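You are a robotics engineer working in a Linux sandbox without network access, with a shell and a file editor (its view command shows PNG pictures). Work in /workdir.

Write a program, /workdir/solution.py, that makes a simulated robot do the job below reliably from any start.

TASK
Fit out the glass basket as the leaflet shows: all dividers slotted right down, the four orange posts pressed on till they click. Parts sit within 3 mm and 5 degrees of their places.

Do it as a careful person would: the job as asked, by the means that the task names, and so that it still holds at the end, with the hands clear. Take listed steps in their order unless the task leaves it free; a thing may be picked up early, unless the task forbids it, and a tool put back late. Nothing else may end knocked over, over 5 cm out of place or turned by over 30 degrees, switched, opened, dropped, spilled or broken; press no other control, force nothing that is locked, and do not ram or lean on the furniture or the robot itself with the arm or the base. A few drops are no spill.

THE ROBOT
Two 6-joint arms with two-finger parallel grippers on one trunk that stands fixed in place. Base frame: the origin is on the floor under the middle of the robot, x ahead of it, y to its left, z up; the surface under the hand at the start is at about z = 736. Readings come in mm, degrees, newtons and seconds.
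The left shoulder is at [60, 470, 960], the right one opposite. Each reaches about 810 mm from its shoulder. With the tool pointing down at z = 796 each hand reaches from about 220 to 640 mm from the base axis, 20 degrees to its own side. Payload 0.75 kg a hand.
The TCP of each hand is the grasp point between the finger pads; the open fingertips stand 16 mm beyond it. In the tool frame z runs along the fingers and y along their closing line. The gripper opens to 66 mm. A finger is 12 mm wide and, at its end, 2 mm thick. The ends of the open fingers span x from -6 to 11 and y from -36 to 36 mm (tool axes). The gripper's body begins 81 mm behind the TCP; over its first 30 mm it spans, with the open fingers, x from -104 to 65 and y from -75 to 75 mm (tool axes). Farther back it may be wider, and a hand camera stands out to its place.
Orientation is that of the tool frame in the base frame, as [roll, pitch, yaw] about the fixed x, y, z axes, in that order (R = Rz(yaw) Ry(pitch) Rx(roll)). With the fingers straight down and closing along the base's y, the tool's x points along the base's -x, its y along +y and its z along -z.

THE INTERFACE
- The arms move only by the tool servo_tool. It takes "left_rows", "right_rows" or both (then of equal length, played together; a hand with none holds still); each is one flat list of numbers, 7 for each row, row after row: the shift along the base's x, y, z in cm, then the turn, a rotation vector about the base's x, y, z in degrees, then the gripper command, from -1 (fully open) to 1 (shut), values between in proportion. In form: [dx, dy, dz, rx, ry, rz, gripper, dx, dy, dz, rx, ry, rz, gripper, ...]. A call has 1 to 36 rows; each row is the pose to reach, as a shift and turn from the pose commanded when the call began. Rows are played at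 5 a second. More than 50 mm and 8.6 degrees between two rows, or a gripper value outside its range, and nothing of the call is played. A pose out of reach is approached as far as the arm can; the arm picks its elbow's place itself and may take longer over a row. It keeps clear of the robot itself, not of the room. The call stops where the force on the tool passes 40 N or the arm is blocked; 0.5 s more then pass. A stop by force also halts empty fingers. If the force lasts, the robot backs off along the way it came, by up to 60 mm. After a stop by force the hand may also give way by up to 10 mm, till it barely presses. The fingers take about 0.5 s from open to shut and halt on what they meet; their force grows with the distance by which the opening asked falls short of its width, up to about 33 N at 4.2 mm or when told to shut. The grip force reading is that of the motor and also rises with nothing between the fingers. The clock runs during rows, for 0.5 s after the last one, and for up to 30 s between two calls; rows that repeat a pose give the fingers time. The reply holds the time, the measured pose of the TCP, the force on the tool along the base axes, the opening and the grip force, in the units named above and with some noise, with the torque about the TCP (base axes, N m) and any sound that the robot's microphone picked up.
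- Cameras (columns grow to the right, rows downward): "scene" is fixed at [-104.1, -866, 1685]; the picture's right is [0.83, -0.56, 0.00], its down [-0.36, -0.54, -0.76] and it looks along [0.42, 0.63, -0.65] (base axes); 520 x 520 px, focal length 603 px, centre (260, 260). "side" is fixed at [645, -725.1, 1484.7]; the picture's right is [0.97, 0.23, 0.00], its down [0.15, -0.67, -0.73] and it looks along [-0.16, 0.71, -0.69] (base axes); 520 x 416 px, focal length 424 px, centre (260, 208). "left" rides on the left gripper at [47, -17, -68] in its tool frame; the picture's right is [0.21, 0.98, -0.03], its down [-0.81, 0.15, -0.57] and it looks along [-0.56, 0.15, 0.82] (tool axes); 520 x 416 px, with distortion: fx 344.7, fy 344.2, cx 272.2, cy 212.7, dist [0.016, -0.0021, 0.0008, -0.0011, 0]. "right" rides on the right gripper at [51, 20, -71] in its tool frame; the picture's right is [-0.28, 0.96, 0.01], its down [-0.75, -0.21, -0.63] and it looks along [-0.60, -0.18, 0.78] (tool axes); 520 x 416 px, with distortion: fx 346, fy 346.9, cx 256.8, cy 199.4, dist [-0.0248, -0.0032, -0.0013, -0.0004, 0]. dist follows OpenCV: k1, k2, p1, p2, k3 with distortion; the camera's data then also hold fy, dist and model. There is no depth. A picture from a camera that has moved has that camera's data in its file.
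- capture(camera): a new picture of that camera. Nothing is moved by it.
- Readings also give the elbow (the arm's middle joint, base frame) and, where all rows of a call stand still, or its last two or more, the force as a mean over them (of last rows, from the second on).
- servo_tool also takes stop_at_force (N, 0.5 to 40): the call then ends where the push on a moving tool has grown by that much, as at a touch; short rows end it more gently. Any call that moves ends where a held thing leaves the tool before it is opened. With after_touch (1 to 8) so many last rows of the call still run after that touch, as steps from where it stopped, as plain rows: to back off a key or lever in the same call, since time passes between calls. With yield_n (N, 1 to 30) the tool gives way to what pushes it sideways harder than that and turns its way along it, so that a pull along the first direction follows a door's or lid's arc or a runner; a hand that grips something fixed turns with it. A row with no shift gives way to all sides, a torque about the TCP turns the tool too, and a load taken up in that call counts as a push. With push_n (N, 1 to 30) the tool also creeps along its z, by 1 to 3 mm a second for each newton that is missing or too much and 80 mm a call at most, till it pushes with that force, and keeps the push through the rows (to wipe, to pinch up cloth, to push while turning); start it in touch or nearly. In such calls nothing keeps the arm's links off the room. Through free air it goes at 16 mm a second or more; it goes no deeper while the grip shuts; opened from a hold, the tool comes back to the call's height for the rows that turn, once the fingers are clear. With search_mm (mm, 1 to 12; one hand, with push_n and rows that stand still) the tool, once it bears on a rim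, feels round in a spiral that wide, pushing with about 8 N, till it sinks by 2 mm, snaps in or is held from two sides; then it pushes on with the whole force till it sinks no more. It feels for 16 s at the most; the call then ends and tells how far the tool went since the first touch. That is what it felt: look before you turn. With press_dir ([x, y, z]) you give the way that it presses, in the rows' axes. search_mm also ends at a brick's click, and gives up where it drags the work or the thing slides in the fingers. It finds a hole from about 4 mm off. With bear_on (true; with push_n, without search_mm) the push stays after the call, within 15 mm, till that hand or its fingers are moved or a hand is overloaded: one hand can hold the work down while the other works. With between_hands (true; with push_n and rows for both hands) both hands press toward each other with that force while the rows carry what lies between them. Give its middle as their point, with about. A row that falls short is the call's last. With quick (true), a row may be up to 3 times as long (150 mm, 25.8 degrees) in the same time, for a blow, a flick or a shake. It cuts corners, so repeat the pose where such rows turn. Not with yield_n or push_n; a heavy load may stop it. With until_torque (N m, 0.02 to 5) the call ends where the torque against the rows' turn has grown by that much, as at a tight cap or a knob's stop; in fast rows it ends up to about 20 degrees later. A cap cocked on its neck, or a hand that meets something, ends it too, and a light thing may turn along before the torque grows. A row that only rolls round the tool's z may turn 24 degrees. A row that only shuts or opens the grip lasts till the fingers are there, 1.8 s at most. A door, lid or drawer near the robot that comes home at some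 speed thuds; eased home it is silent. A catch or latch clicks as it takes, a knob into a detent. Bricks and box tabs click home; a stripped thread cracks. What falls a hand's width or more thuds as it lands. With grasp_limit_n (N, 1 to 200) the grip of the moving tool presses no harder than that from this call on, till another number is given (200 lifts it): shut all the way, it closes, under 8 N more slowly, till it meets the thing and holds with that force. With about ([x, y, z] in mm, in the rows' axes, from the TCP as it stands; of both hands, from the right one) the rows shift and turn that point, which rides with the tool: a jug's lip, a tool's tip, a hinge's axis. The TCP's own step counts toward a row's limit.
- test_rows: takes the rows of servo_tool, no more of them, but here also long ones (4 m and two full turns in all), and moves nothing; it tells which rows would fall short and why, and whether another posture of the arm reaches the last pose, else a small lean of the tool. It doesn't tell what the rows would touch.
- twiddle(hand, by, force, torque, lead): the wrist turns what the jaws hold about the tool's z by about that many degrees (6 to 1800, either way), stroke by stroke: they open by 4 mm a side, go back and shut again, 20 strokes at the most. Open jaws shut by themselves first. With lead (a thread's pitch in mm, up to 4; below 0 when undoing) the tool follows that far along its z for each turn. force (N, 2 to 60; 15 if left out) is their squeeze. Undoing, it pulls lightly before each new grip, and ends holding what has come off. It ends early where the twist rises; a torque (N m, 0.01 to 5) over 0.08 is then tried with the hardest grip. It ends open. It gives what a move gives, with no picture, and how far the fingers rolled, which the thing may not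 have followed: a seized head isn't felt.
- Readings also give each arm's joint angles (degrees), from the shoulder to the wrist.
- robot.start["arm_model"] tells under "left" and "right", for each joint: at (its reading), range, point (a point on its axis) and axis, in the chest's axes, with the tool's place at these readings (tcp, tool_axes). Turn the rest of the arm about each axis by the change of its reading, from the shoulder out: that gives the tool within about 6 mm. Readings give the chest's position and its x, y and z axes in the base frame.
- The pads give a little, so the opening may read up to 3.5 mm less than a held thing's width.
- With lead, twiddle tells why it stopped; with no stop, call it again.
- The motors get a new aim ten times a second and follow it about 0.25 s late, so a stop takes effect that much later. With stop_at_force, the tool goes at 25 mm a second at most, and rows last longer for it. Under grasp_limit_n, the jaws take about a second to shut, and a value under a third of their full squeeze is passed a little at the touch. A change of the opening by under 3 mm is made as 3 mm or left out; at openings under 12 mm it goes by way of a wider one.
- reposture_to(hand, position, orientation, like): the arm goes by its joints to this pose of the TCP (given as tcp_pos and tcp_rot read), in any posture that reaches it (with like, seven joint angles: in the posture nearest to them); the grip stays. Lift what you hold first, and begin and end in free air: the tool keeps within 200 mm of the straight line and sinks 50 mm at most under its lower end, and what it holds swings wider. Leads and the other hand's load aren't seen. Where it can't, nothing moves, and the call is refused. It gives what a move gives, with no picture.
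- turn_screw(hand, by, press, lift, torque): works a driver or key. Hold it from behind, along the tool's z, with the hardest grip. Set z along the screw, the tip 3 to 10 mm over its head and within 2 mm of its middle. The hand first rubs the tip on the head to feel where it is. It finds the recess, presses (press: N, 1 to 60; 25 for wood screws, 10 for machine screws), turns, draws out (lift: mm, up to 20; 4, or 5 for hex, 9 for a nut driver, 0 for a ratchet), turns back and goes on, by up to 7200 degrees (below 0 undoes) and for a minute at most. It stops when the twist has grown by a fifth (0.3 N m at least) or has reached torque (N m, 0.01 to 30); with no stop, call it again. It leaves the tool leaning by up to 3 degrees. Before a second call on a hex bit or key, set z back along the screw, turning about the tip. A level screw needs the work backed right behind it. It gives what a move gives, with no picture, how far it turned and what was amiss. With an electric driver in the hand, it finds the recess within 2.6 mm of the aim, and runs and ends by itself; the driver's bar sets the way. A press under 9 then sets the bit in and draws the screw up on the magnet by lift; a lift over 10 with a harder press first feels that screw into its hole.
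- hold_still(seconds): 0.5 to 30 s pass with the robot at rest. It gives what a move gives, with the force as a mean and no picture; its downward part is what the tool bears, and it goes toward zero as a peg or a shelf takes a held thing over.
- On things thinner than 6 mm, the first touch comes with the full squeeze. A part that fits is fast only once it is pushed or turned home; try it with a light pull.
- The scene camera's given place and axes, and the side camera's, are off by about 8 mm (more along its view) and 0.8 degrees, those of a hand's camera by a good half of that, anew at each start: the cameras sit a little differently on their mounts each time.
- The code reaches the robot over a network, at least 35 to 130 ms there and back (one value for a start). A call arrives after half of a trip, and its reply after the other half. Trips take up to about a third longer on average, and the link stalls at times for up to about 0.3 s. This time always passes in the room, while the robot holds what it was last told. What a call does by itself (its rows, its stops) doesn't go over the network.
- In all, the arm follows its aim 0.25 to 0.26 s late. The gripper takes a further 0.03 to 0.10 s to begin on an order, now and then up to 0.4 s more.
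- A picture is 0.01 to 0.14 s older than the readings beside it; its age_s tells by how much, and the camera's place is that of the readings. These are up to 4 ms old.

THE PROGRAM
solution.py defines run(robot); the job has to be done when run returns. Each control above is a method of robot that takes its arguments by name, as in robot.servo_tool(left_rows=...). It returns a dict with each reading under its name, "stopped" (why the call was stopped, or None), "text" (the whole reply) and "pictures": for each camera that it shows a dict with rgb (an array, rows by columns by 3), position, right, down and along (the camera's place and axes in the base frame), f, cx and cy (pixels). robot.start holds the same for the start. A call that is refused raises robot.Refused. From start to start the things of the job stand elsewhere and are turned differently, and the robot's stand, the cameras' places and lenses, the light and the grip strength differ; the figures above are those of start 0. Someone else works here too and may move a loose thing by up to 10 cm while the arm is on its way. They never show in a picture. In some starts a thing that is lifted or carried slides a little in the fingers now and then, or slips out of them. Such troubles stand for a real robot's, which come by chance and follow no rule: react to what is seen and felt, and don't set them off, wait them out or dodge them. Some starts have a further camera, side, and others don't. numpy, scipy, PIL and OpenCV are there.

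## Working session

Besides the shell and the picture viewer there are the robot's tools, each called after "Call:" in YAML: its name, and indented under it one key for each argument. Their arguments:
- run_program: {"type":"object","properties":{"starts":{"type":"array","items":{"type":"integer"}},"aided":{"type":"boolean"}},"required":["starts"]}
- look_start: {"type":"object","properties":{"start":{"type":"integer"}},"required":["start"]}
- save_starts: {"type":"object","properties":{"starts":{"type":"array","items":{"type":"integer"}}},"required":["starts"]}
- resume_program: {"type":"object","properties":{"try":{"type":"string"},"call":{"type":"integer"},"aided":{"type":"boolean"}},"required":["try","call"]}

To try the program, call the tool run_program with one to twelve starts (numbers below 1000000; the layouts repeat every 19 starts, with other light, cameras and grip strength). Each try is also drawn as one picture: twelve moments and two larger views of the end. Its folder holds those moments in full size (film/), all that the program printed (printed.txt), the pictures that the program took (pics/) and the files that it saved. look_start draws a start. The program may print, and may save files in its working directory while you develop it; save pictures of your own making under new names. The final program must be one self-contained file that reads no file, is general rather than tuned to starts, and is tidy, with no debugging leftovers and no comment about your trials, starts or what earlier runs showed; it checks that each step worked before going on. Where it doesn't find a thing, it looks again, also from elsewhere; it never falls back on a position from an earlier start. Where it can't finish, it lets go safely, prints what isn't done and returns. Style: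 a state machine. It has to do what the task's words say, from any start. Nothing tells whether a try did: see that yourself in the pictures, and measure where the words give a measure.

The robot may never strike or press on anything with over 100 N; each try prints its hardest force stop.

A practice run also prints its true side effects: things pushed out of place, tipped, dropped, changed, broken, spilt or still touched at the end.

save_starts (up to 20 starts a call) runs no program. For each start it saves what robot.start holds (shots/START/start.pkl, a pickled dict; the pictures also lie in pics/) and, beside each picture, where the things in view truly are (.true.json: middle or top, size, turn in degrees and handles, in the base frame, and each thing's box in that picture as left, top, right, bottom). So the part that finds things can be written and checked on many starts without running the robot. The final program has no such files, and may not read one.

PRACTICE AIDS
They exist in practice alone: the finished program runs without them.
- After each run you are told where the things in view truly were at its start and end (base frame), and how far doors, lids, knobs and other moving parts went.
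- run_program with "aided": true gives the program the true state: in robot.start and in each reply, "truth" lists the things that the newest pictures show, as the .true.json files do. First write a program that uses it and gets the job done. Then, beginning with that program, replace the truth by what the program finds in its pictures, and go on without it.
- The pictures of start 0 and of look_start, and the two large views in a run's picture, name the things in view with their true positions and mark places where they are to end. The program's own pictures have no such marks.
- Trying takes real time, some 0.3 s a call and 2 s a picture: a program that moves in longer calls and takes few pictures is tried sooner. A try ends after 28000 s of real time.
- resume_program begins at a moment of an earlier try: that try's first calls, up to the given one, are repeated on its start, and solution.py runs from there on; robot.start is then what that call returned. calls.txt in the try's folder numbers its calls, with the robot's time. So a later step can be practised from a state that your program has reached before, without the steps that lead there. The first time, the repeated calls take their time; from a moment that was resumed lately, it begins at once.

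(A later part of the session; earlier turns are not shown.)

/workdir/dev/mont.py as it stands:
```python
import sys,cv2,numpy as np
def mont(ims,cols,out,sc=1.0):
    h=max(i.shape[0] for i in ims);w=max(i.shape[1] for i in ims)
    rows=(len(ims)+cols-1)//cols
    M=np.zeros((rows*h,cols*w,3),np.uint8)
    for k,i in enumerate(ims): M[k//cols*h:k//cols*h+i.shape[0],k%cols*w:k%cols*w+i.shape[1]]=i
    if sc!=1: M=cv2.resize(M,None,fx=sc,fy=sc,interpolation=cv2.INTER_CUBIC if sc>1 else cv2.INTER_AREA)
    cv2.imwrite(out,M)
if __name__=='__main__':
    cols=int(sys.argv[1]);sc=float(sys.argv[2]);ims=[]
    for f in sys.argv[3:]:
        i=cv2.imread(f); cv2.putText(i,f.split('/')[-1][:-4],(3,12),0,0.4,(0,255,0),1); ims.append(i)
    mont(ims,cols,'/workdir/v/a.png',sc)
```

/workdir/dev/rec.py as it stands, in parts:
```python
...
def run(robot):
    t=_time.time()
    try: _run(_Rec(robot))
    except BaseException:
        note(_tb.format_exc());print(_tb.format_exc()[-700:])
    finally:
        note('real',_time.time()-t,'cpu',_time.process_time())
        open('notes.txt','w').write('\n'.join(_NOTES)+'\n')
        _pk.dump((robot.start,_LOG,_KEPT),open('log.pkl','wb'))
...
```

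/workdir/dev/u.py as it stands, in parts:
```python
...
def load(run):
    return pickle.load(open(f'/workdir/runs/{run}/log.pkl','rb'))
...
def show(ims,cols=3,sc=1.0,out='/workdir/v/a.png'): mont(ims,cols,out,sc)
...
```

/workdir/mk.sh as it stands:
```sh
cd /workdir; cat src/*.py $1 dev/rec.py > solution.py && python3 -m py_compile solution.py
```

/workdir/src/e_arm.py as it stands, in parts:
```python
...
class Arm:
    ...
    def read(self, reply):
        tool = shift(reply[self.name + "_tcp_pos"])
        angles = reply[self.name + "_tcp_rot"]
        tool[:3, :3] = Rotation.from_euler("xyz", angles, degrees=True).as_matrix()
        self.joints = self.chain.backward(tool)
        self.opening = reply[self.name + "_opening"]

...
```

Call:
run_program:
  starts: [4,14,16,8]
  aided: true

```text
start 4: the program ran to its end; ended at 0 s after 0 calls; force stops 0; side effects: none; picture: runs/013_start4/film.png
truly, at the start (base frame, mm): beige glass basket middle [437.0, 17.0, 790.0], turned -84.0 degrees; grey divider middle [475.0, -218.0, 781.0], turned -176.0 degrees; blue divider middle [479.0, -251.0, 781.0], turned 7.0 degrees; grey divider middle [484.0, -325.0, 781.0], turned 4.0 degrees; blue divider middle [420.0, 384.0, 781.0], turned -5.0 degrees; grey divider middle [424.0, 451.0, 781.0], turned -4.0 degrees; blue divider middle [488.0, -379.0, 781.0], turned 5.0 degrees; grey divider middle [410.0, 276.0, 781.0], turned 174.0 degrees; blue divider middle [415.0, 330.0, 781.0], turned -5.0 degrees; orange stacking post middle [305.0, 367.0, 775.0], turned -11.0 degrees; orange stacking post middle [344.0, -309.0, 775.0], turned -87.0 degrees; orange stacking post middle [542.0, 344.0, 775.0], turned 167.0 degrees; orange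 stacking post middle [602.0, -282.0, 775.0], turned 1.0 degrees; black drain tray middle [482.0, -298.0, 759.0], turned -85.0 degrees; new white cartridge middle [590.0, -474.0, 784.0], turned -85.0 degrees; red cross handle middle [622.0, -595.0, 842.0], turned -85.0 degrees
truly, at the end (base frame, mm): beige glass basket middle [437.0, 17.0, 790.0], turned -84.0 degrees; grey divider middle [475.0, -218.0, 781.0], turned -176.0 degrees; blue divider middle [479.0, -251.0, 781.0], turned 7.0 degrees; grey divider middle [484.0, -325.0, 781.0], turned 4.0 degrees; blue divider middle [420.0, 384.0, 781.0], turned -5.0 degrees; grey divider middle [424.0, 451.0, 781.0], turned -4.0 degrees; blue divider middle [488.0, -379.0, 781.0], turned 5.0 degrees; grey divider middle [410.0, 276.0, 781.0], turned 174.0 degrees; blue divider middle [415.0, 330.0, 781.0], turned -5.0 degrees; orange stacking post middle [305.0, 367.0, 775.0], turned -11.0 degrees; orange stacking post middle [344.0, -309.0, 775.0], turned -87.0 degrees; orange stacking post middle [542.0, 344.0, 775.0], turned 167.0 degrees; orange stacking post middle [602.0, -282.0, 775.0], turned 1.0 degrees; black drain tray middle [482.0, -298.0, 759.0], turned -85.0 degrees; new white cartridge middle [590.0, -474.0, 784.0], turned -85.0 degrees; red cross handle middle [622.0, -595.0, 842.0], turned -85.0 degrees
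):
  File "solution.py", line 1720, in run
    try: _run(_Rec(robot))
         ~~~~^^^^^^^^^^^^^
  File "solution.py", line 1657, in run
    state = state()
  File "solution.py", line 1383, in calibrating
    self.park(left)
    ~~~~~~~~~^^^^^^
  File "solution.py", line 1259, in park
    self.travel(arm, target)
    ~~~~~~~~~~~^^^^^^^^^^^^^
  File "solution.py", line 1251, in travel
    arm.swing(above)
    ~~~~~~~~~^^^^^^^
  File "solution.py", line 985, in swing
    self.follow(path + [end])
    ~~~~~~~~~~~^^^^^^^^^^^^^^
  File "solution.py", line 952, in follow
    self.send(aims)
    ~~~~~~~~~^^^^^^
  File "solution.py", line 1669, in _dropping
    J=_J['j']
      ~~^^^^^
KeyError: 'j'

start 14: the program ran to its end; ended at 0 s after 0 calls; force stops 0; side effects: none; picture: runs/013_start14/film.png
truly, at the start (base frame, mm): beige glass basket middle [485.0, 3.0, 773.0], turned -91.0 degrees; grey divider middle [480.0, -265.0, 765.0], turned 174.0 degrees; blue divider middle [471.0, 448.0, 765.0], turned 175.0 degrees; grey divider middle [466.0, 397.0, 765.0], turned 175.0 degrees; blue divider middle [457.0, 294.0, 765.0], turned 175.0 degrees; grey divider middle [462.0, 346.0, 765.0], turned 175.0 degrees; blue divider middle [469.0, -353.0, 765.0], turned 174.0 degrees; grey divider middle [475.0, -302.0, 765.0], turned 173.0 degrees; blue divider middle [467.0, -421.0, 765.0], turned 178.0 degrees; orange stacking post middle [345.0, 382.0, 759.0], turned -163.0 degrees; orange stacking post middle [354.0, -314.0, 759.0], turned 131.0 degrees; orange stacking post middle [565.0, 362.0, 759.0], turned -19.0 degrees; orange stacking post middle [591.0, -341.0, 759.0], turned 154.0 degrees; black drain tray middle [464.0, 371.0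, 744.0], turned -95.0 degrees; black drain tray middle [472.0, -328.0, 744.0], turned -96.0 degrees
truly, at the end (base frame, mm): beige glass basket middle [485.0, 3.0, 773.0], turned -91.0 degrees; grey divider middle [480.0, -265.0, 765.0], turned 174.0 degrees; blue divider middle [471.0, 448.0, 765.0], turned 175.0 degrees; grey divider middle [466.0, 397.0, 765.0], turned 175.0 degrees; blue divider middle [457.0, 294.0, 765.0], turned 175.0 degrees; grey divider middle [462.0, 346.0, 765.0], turned 175.0 degrees; blue divider middle [469.0, -353.0, 765.0], turned 174.0 degrees; grey divider middle [475.0, -302.0, 765.0], turned 173.0 degrees; blue divider middle [467.0, -421.0, 765.0], turned 178.0 degrees; orange stacking post middle [345.0, 382.0, 759.0], turned -163.0 degrees; orange stacking post middle [354.0, -314.0, 759.0], turned 131.0 degrees; orange stacking post middle [565.0, 362.0, 759.0], turned -19.0 degrees; orange stacking post middle [591.0, -341.0, 759.0], turned 154.0 degrees; black drain tray middle [464.0, 371.0, 744.0], turned -95.0 degrees; black drain tray middle [472.0, -328.0, 744.0], turned -96.0 degrees
):
  File "solution.py", line 1720, in run
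    try: _run(_Rec(robot))
         ~~~~^^^^^^^^^^^^^
  File "solution.py", line 1657, in run
    state = state()
  File "solution.py", line 1383, in calibrating
    self.park(left)
    ~~~~~~~~~^^^^^^
  File "solution.py", line 1259, in park
    self.travel(arm, target)
    ~~~~~~~~~~~^^^^^^^^^^^^^
  File "solution.py", line 1251, in travel
    arm.swing(above)
    ~~~~~~~~~^^^^^^^
  File "solution.py", line 985, in swing
    self.follow(path + [end])
    ~~~~~~~~~~~^^^^^^^^^^^^^^
  File "solution.py", line 952, in follow
    self.send(aims)
    ~~~~~~~~~^^^^^^
  File "solution.py", line 1669, in _dropping
    J=_J['j']
      ~~^^^^^
KeyError: 'j'

start 16: the program ran to its end; ended at 0 s after 0 calls; force stops 0; side effects: none; picture: runs/013_start16/film.png
truly, at the start (base frame, mm): beige glass basket middle [523.0, -12.0, 789.0], turned -82.0 degrees; grey divider middle [520.0, -337.0, 781.0], turned 17.0 degrees; blue divider middle [380.0, 391.0, 781.0], turned -171.0 degrees; grey divider middle [388.0, 338.0, 781.0], turned -171.0 degrees; blue divider middle [501.0, -273.0, 781.0], turned 19.0 degrees; grey divider middle [397.0, 286.0, 781.0], turned -171.0 degrees; blue divider middle [535.0, -388.0, 781.0], turned -163.0 degrees; grey divider middle [551.0, -439.0, 781.0], turned -163.0 degrees; blue divider middle [406.0, 246.0, 781.0], turned -172.0 degrees; orange stacking post middle [282.0, 293.0, 775.0], turned -70.0 degrees; orange stacking post middle [385.0, -406.0, 775.0], turned 136.0 degrees; orange stacking post middle [514.0, 332.0, 775.0], turned -32.0 degrees; orange stacking post middle [645.0, -326.0, 775.0], turned 53.0 degrees; black drain tray middle [527.0, -362.0, 759.0], turned -73.0 degrees; black drain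 tray middle [393.0, 312.0, 759.0], turned -81.0 degrees; new white cartridge middle [657.0, -501.0, 784.0], turned -77.0 degrees
truly, at the end (base frame, mm): beige glass basket middle [523.0, -12.0, 789.0], turned -82.0 degrees; grey divider middle [520.0, -337.0, 781.0], turned 17.0 degrees; blue divider middle [380.0, 391.0, 781.0], turned -171.0 degrees; grey divider middle [388.0, 338.0, 781.0], turned -171.0 degrees; blue divider middle [501.0, -273.0, 781.0], turned 19.0 degrees; grey divider middle [397.0, 286.0, 781.0], turned -171.0 degrees; blue divider middle [535.0, -388.0, 781.0], turned -163.0 degrees; grey divider middle [551.0, -439.0, 781.0], turned -163.0 degrees; blue divider middle [406.0, 246.0, 781.0], turned -172.0 degrees; orange stacking post middle [282.0, 293.0, 775.0], turned -70.0 degrees; orange stacking post middle [385.0, -406.0, 775.0], turned 136.0 degrees; orange stacking post middle [514.0, 332.0, 775.0], turned -32.0 degrees; orange stacking post middle [645.0, -326.0, 775.0], turned 53.0 degrees; black drain tray middle [527.0, -362.0, 759.0], turned -73.0 degrees; black drain tray middle [393.0, 312.0, 759.0], turned -81.0 degrees; new white cartridge middle [657.0, -501.0, 784.0], turned -77.0 degrees
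):
  File "solution.py", line 1720, in run
    try: _run(_Rec(robot))
         ~~~~^^^^^^^^^^^^^
  File "solution.py", line 1657, in run
    state = state()
  File "solution.py", line 1383, in calibrating
    self.park(left)
    ~~~~~~~~~^^^^^^
  File "solution.py", line 1259, in park
    self.travel(arm, target)
    ~~~~~~~~~~~^^^^^^^^^^^^^
  File "solution.py", line 1251, in travel
    arm.swing(above)
    ~~~~~~~~~^^^^^^^
  File "solution.py", line 985, in swing
    self.follow(path + [end])
    ~~~~~~~~~~~^^^^^^^^^^^^^^
  File "solution.py", line 952, in follow
    self.send(aims)
    ~~~~~~~~~^^^^^^
  File "solution.py", line 1669, in _dropping
    J=_J['j']
      ~~^^^^^
KeyError: 'j'

start 8: the program ran to its end; ended at 0 s after 0 calls; force stops 0; side effects: none; picture: runs/013_start8/film.png
truly, at the start (base frame, mm): beige glass basket middle [496.0, 93.0, 775.0], turned -94.0 degrees; grey divider middle [429.0, 470.0, 767.0], turned 7.0 degrees; blue divider middle [474.0, -150.0, 767.0], turned 178.0 degrees; grey divider middle [429.0, 438.0, 767.0], turned -174.0 degrees; blue divider middle [474.0, -213.0, 767.0], turned 176.0 degrees; grey divider middle [435.0, 388.0, 767.0], turned -174.0 degrees; blue divider middle [470.0, -263.0, 767.0], turned 176.0 degrees; grey divider middle [439.0, 350.0, 767.0], turned -177.0 degrees; blue divider middle [467.0, -313.0, 767.0], turned 176.0 degrees; orange stacking post middle [317.0, 401.0, 761.0], turned 54.0 degrees; orange stacking post middle [356.0, -230.0, 761.0], turned 162.0 degrees; orange stacking post middle [547.0, 426.0, 761.0], turned -105.0 degrees; orange stacking post middle [588.0, -246.0, 761.0], turned 84.0 degrees; black drain tray middle [472.0, -238.0,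 746.0], turned -94.0 degrees; black drain tray middle [432.0, 413.0, 746.0], turned -84.0 degrees
truly, at the end (base frame, mm): beige glass basket middle [496.0, 93.0, 775.0], turned -94.0 degrees; grey divider middle [429.0, 470.0, 767.0], turned 7.0 degrees; blue divider middle [474.0, -150.0, 767.0], turned 178.0 degrees; grey divider middle [429.0, 438.0, 767.0], turned -174.0 degrees; blue divider middle [474.0, -213.0, 767.0], turned 176.0 degrees; grey divider middle [435.0, 388.0, 767.0], turned -174.0 degrees; blue divider middle [470.0, -263.0, 767.0], turned 176.0 degrees; grey divider middle [439.0, 350.0, 767.0], turned -177.0 degrees; blue divider middle [467.0, -313.0, 767.0], turned 176.0 degrees; orange stacking post middle [317.0, 401.0, 761.0], turned 54.0 degrees; orange stacking post middle [356.0, -230.0, 761.0], turned 162.0 degrees; orange stacking post middle [547.0, 426.0, 761.0], turned -105.0 degrees; orange stacking post middle [588.0, -246.0, 761.0], turned 84.0 degrees; black drain tray middle [472.0, -238.0, 746.0], turned -94.0 degrees; black drain tray middle [432.0, 413.0, 746.0], turned -84.0 degrees
):
  File "solution.py", line 1720, in run
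    try: _run(_Rec(robot))
         ~~~~^^^^^^^^^^^^^
  File "solution.py", line 1657, in run
    state = state()
  File "solution.py", line 1383, in calibrating
    self.park(left)
    ~~~~~~~~~^^^^^^
  File "solution.py", line 1259, in park
    self.travel(arm, target)
    ~~~~~~~~~~~^^^^^^^^^^^^^
  File "solution.py", line 1251, in travel
    arm.swing(above)
    ~~~~~~~~~^^^^^^^
  File "solution.py", line 985, in swing
    self.follow(path + [end])
    ~~~~~~~~~~~^^^^^^^^^^^^^^
  File "solution.py", line 952, in follow
    self.send(aims)
    ~~~~~~~~~^^^^^^
  File "solution.py", line 1669, in _dropping
    J=_J['j']
      ~~^^^^^
KeyError: 'j'
```

```bash
cd /workdir && sh mk.sh; for f in runs/013*/notes.txt; do echo $f; grep 'DROPPED\|found' $f | sed "s/'//g;s/orange/o/g;s/grey/g/g;s/blue/b/g;s/, //g" | tr '\n' ' '; echo; done; python3 - <<'E'
exec(open('dev/u.py').read())
ims=[cv2.imread(sorted(glob.glob(f'runs/013_start{s}/film/*.png'))[-1]) for s in (4,14,16,8)]
print(ims[0].shape);show(ims,2,1.0 if ims[0].shape[1]<800 else .7)
E
```

```text
runs/013_start14/notes.txt

runs/013_start16/notes.txt

runs/013_start4/notes.txt

runs/013_start8/notes.txt

(400, 640, 3)
```

View /workdir/v/a.png

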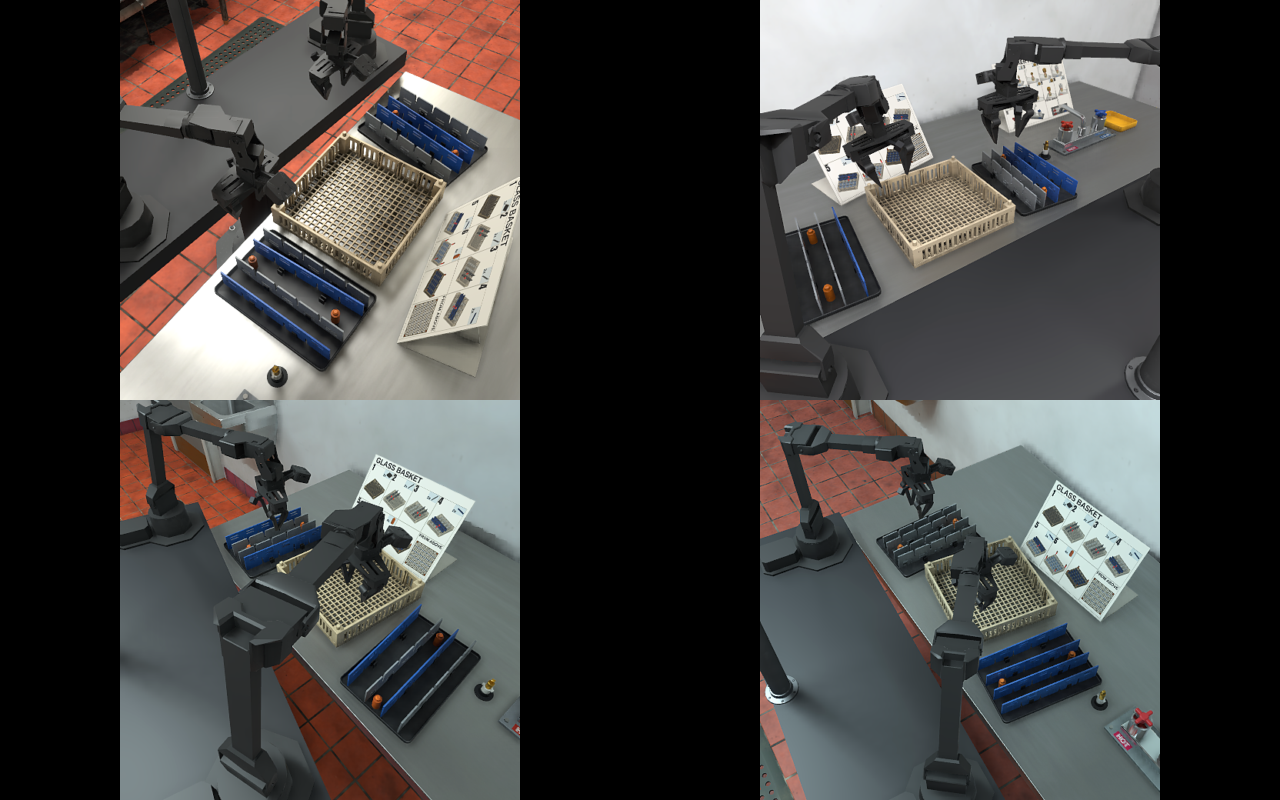

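```bash
cd /workdir && sed -i "s/    J=_J\['j'\]/    J=_J.get('j')/" dev/drop1.py && sed -i 's/print(_tb.format_exc()\[-700:\])/print(_tb.format_exc()[-200:])/' dev/rec.py && sh mk.sh dev/drop1.py && cat > smoke.py <<'E'
# replay a logged run against solution.py till the calls differ: python3 smoke.py RUN
import pickle,sys,cv2,os,traceback
st,L,K=pickle.load(open(f'/workdir/runs/{sys.argv[1]}/log.pkl','rb'))
class End(BaseException): pass
class R:
    start=st;n=0
    class Refused(Exception): pass
    def __getattr__(s,name):
        def f(**kw):
            if R.n>=len(L) or L[R.n][0]!=name or set(kw)!=set(L[R.n][1]) or kw.get('camera')!=L[R.n][1].get('camera'): print('replayed',R.n,'of',len(L));os._exit(0)
            d=dict(L[R.n][2]);R.n+=1;d['pictures']={c:dict(p,rgb=cv2.imdecode(p['rgb'],1)) for c,p in d['pictures'].items()};return d
        return f
g={};exec(compile(open('/workdir/solution.py').read(),'solution.py','exec'),g);os.chdir('/tmp');g['run'](R())
E
python3 -u smoke.py 012_start24
```

```text
picking: dropped on purpose
replayed 69 of 436
```

Call:
run_program:
  starts: [4,14,16,8]
  aided: true

```text
start 4: the program ran to its end; ended at 539 s after 352 calls; force stops 0; side effects: glassrack high0 was dropped, not set down; picture: runs/014_start4/film.png
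truly, at the start (base frame, mm): beige glass basket middle [437.0, 17.0, 790.0], turned -84.0 degrees; grey divider middle [475.0, -218.0, 781.0], turned -176.0 degrees; blue divider middle [479.0, -251.0, 781.0], turned 7.0 degrees; grey divider middle [484.0, -325.0, 781.0], turned 4.0 degrees; blue divider middle [420.0, 384.0, 781.0], turned -5.0 degrees; grey divider middle [424.0, 451.0, 781.0], turned -4.0 degrees; blue divider middle [488.0, -379.0, 781.0], turned 5.0 degrees; grey divider middle [410.0, 276.0, 781.0], turned 174.0 degrees; blue divider middle [415.0, 330.0, 781.0], turned -5.0 degrees; orange stacking post middle [305.0, 367.0, 775.0], turned -11.0 degrees; orange stacking post middle [344.0, -309.0, 775.0], turned -87.0 degrees; orange stacking post middle [542.0, 344.0, 775.0], turned 167.0 degrees; orange stacking post middle [602.0, -282.0, 775.0], turned 1.0 degrees; black drain tray middle [482.0, -298.0, 759.0], turned -85.0 degrees; new white cartridge middle [590.0, -474.0, 784.0], turned -85.0 degrees; red cross handle middle [622.0, -595.0, 842.0], turned -85.0 degrees
truly, at the end (base frame, mm): beige glass basket middle [437.0, 17.0, 790.0], turned -84.0 degrees; grey divider middle [475.0, -216.0, 781.0], turned -175.0 degrees; blue divider middle [479.0, -242.0, 771.0], turned 5.0 degrees; grey divider middle [484.0, -326.0, 781.0], turned 4.0 degrees; blue divider middle [420.0, 384.0, 781.0], turned -5.0 degrees; grey divider middle [424.0, 451.0, 781.0], turned -4.0 degrees; blue divider middle [488.0, -380.0, 781.0], turned 5.0 degrees; grey divider middle [434.0, 51.0, 785.0], turned -174.0 degrees; blue divider middle [415.0, 330.0, 781.0], turned -5.0 degrees; orange stacking post middle [305.0, 367.0, 775.0],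 turned -11.0 degrees; orange stacking post middle [344.0, -309.0, 775.0], turned -87.0 degrees; orange stacking post middle [542.0, 344.0, 775.0], turned 167.0 degrees; orange stacking post middle [602.0, -282.0, 775.0], turned 1.0 degrees; black drain tray middle [418.0, 357.0, 759.0], turned -96.0 degrees; black drain tray middle [482.0, -299.0, 759.0], turned -85.0 degrees; new white cartridge middle [590.0, -474.0, 784.0], turned -85.0 degrees
picking: dropped on purpose
slotting: dropped on purpose
picking: dropped on purpose
picking: dropped on purpose
picking: the part is no longer where it was
picking: the part is no longer where it was

start 14: the program ran to its end; ended at 546 s after 350 calls; force stops 0; side effects: none; picture: runs/014_start14/film.png
truly, at the start (base frame, mm): beige glass basket middle [485.0, 3.0, 773.0], turned -91.0 degrees; grey divider middle [480.0, -265.0, 765.0], turned 174.0 degrees; blue divider middle [471.0, 448.0, 765.0], turned 175.0 degrees; grey divider middle [466.0, 397.0, 765.0], turned 175.0 degrees; blue divider middle [457.0, 294.0, 765.0], turned 175.0 degrees; grey divider middle [462.0, 346.0, 765.0], turned 175.0 degrees; blue divider middle [469.0, -353.0, 765.0], turned 174.0 degrees; grey divider middle [475.0, -302.0, 765.0], turned 173.0 degrees; blue divider middle [467.0, -421.0, 765.0], turned 178.0 degrees; orange stacking post middle [345.0, 382.0, 759.0], turned -163.0 degrees; orange stacking post middle [354.0, -314.0, 759.0], turned 131.0 degrees; orange stacking post middle [565.0, 362.0, 759.0], turned -19.0 degrees; orange stacking post middle [591.0, -341.0, 759.0], turned 154.0 degrees; black drain tray middle [464.0, 371.0, 744.0], turned -95.0 degrees; black drain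 tray middle [472.0, -328.0, 744.0], turned -96.0 degrees
truly, at the end (base frame, mm): beige glass basket middle [485.0, 3.0, 773.0], turned -91.0 degrees; grey divider middle [480.0, -265.0, 765.0], turned 174.0 degrees; blue divider middle [469.0, 447.0, 765.0], turned 175.0 degrees; grey divider middle [467.0, 399.0, 765.0], turned 175.0 degrees; blue divider middle [457.0, 294.0, 765.0], turned 175.0 degrees; grey divider middle [461.0, 346.0, 765.0], turned 175.0 degrees; blue divider middle [469.0, -353.0, 765.0], turned 174.0 degrees; grey divider middle [475.0, -302.0, 765.0], turned 173.0 degrees; blue divider middle [466.0, -414.0, 755.0], turned 174.0 degrees; orange stacking post middle [345.0, 382.0, 759.0], turned -163.0 degrees; orange stacking post middle [354.0, -314.0, 759.0], turned 131.0 degrees; orange stacking post middle [565.0, 362.0, 759.0], turned -19.0 degrees; orange stacking post middle [591.0, -341.0, 759.0], turned 154.0 degrees; black drain tray middle [464.0, 371.0, 744.0], turned -95.0 degrees; black drain tray middle [472.0, -328.0, 744.0], turned -96.0 degrees; new white cartridge middle [554.0, -522.0, 769.0], turned -90.0 degrees
picking: dropped on purpose
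picking: dropped on purpose
picking: dropped on purpose
picking: dropped on purpose
picking: the part is no longer where it was
picking: the part is no longer where it was

start 16: the program ran to its end; ended at 546 s after 351 calls; force stops 0; side effects: none; picture: runs/014_start16/film.png
truly, at the start (base frame, mm): beige glass basket middle [523.0, -12.0, 789.0], turned -82.0 degrees; grey divider middle [520.0, -337.0, 781.0], turned 17.0 degrees; blue divider middle [380.0, 391.0, 781.0], turned -171.0 degrees; grey divider middle [388.0, 338.0, 781.0], turned -171.0 degrees; blue divider middle [501.0, -273.0, 781.0], turned 19.0 degrees; grey divider middle [397.0, 286.0, 781.0], turned -171.0 degrees; blue divider middle [535.0, -388.0, 781.0], turned -163.0 degrees; grey divider middle [551.0, -439.0, 781.0], turned -163.0 degrees; blue divider middle [406.0, 246.0, 781.0], turned -172.0 degrees; orange stacking post middle [282.0, 293.0, 775.0], turned -70.0 degrees; orange stacking post middle [385.0, -406.0, 775.0], turned 136.0 degrees; orange stacking post middle [514.0, 332.0, 775.0], turned -32.0 degrees; orange stacking post middle [645.0, -326.0, 775.0], turned 53.0 degrees; black drain tray middle [527.0, -362.0, 759.0], turned -73.0 degrees; black drain tray middle [393.0, 312.0, 759.0], turned -81.0 degrees; new white cartridge middle [657.0, -501.0, 784.0], turned -77.0 degrees
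truly, at the end (base frame, mm): beige glass basket middle [523.0, -12.0, 789.0], turned -82.0 degrees; grey divider middle [520.0, -337.0, 781.0], turned 17.0 degrees; blue divider middle [380.0, 391.0, 781.0], turned -171.0 degrees; grey divider middle [388.0, 338.0, 781.0], turned -171.0 degrees; blue divider middle [496.0, -48.0, 790.0], turned 69.0 degrees; grey divider middle [397.0, 285.0, 781.0], turned -171.0 degrees; blue divider middle [535.0, -388.0, 781.0], turned -163.0 degrees; grey divider middle [551.0, -439.0, 781.0], turned -163.0 degrees; blue divider middle [406.0, 246.0, 781.0], turned -172.0 degrees; orange stacking post middle [385.0, -406.0, 775.0], turned 136.0 degrees; orange stacking post middle [514.0, 332.0, 775.0], turned -32.0 degrees; orange stacking post middle [645.0, -326.0, 775.0], turned 53.0 degrees; black drain tray middle [393.0, 312.0, 759.0], turned -81.0 degrees; black drain tray middle [527.0, -362.0, 759.0], turned -73.0 degrees; new white cartridge middle [657.0, -501.0, 784.0], turned -77.0 degrees
picking: dropped on purpose
picking: dropped on purpose
picking: dropped on purpose
slotting: dropped on purpose
picking: the part is no longer where it was
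picking: the part is no longer where it was

start 8: the program ran to its end; ended at 536 s after 349 calls; force stops 0; side effects: glassrack high1 was dropped, not set down; picture: runs/014_start8/film.png
truly, at the start (base frame, mm): beige glass basket middle [496.0, 93.0, 775.0], turned -94.0 degrees; grey divider middle [429.0, 470.0, 767.0], turned 7.0 degrees; blue divider middle [474.0, -150.0, 767.0], turned 178.0 degrees; grey divider middle [429.0, 438.0, 767.0], turned -174.0 degrees; blue divider middle [474.0, -213.0, 767.0], turned 176.0 degrees; grey divider middle [435.0, 388.0, 767.0], turned -174.0 degrees; blue divider middle [470.0, -263.0, 767.0], turned 176.0 degrees; grey divider middle [439.0, 350.0, 767.0], turned -177.0 degrees; blue divider middle [467.0, -313.0, 767.0], turned 176.0 degrees; orange stacking post middle [317.0, 401.0, 761.0], turned 54.0 degrees; orange stacking post middle [356.0, -230.0, 761.0], turned 162.0 degrees; orange stacking post middle [547.0, 426.0, 761.0], turned -105.0 degrees; orange stacking post middle [588.0, -246.0, 761.0], turned 84.0 degrees; black drain tray middle [472.0, -238.0, 746.0], turned -94.0 degrees; black drain tray middle [432.0, 413.0, 746.0], turned -84.0 degrees
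truly, at the end (base frame, mm): beige glass basket middle [496.0, 93.0, 775.0], turned -94.0 degrees; grey divider middle [429.0, 473.0, 759.0], turned 4.0 degrees; blue divider middle [474.0, -150.0, 767.0], turned 178.0 degrees; grey divider middle [512.0, 203.0, 776.0], turned 177.0 degrees; blue divider middle [483.0, 69.0, 793.0], turned -94.0 degrees; grey divider middle [435.0, 388.0, 767.0], turned -174.0 degrees; blue divider middle [470.0, -263.0, 767.0], turned 176.0 degrees; grey divider middle [439.0, 350.0, 767.0], turned -177.0 degrees; blue divider middle [467.0, -313.0, 767.0], turned 176.0 degrees; orange stacking post middle [356.0, -230.0, 761.0], turned 162.0 degrees; orange stacking post middle [547.0, 426.0, 761.0], turned -105.0 degrees; orange stacking post middle [588.0, -246.0, 761.0], turned 84.0 degrees; black drain tray middle [432.0, 413.0, 746.0], turned -84.0 degrees; black drain tray middle [472.0, -238.0, 746.0], turned -94.0 degrees; new white cartridge middle [579.0, -403.0, 772.0], turned -85.0 degrees; red cross handle middle [609.0, -524.0, 830.0], turned -85.0 degrees
picking: dropped on purpose
slotting: dropped on purpose
picking: dropped on purpose
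slotting: dropped on purpose
picking: the part is no longer where it was
picking: the part is no longer where it was
```

```bash
cd /workdir && sh mk.sh; for f in runs/014*/notes.txt; do echo $f; grep 'DROPPED\|found' $f | sed "s/'//g;s/orange/o/g;s/grey/g/g;s/blue/b/g;s/, //g;s/\.[0-9]*//g;s/DROPPED//;s/found//" | tr -s ' ' | tr '\n' ' '; echo; done; python3 - <<'E'
exec(open('dev/u.py').read())
ims=[cv2.imread(sorted(glob.glob(f'runs/014_start{s}/film/*.png'))[-1])[:,120:520] for s in (4,14,16,8)]
show(ims,2,1.5)
E
```

```text
runs/014_start14/notes.txt
[57] [bggboobggboo] [69] g [472 387 88] [109] [ggbboobggboo] [120] g [466 337 86] [160] [gbgboobggboo] [174] b [476 440 81] [214] [ggbboobggboo] [224] b [ 468 -429 80] [264] [gbgboobggoo] [307] [gbgboobggoo] [349] [gbgboobggoo] 
runs/014_start16/notes.txt
[57] [bggboobggboo] [69] g [399 288 92 ] [109] [bggboobggboo] [121] g [398 289 96] [161] [bggboobggboo] [173] b [ 507 -267 95] [213] [bggboobggboo] [226] b [527 -76 202] [265] [bgbgoobggoo] [308] [bggboobggoo] [350] [bggboobggoo] 
runs/014_start4/notes.txt
[57] [bbggoobbggoo] [68] g [418 448 87] [108] [bbggoobbggoo] [122] g [426 50 142] [161] [bbgoobbggoo] [174] b [ 480 -384 88] [214] [bbgoobbggoo] [227] b [ 472 -256 145] [266] [bbgoobggoo] [309] [bbgoobggoo] [351] [bbgoobggoo] 
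runs/014_start8/notes.txt
[57] [ggggoobbbboo] [68] g [430 468 89] [108] [gggobbbboo] [121] g [510 237 194] [160] [ggoobbbboo] [170] b [ 474 -151 80] [210] [ggoobbbboo] [224] b [478 63 210] [263] [ggoobbboo] [306] [ggoobbboo] [348] [ggoobbboo] 
```

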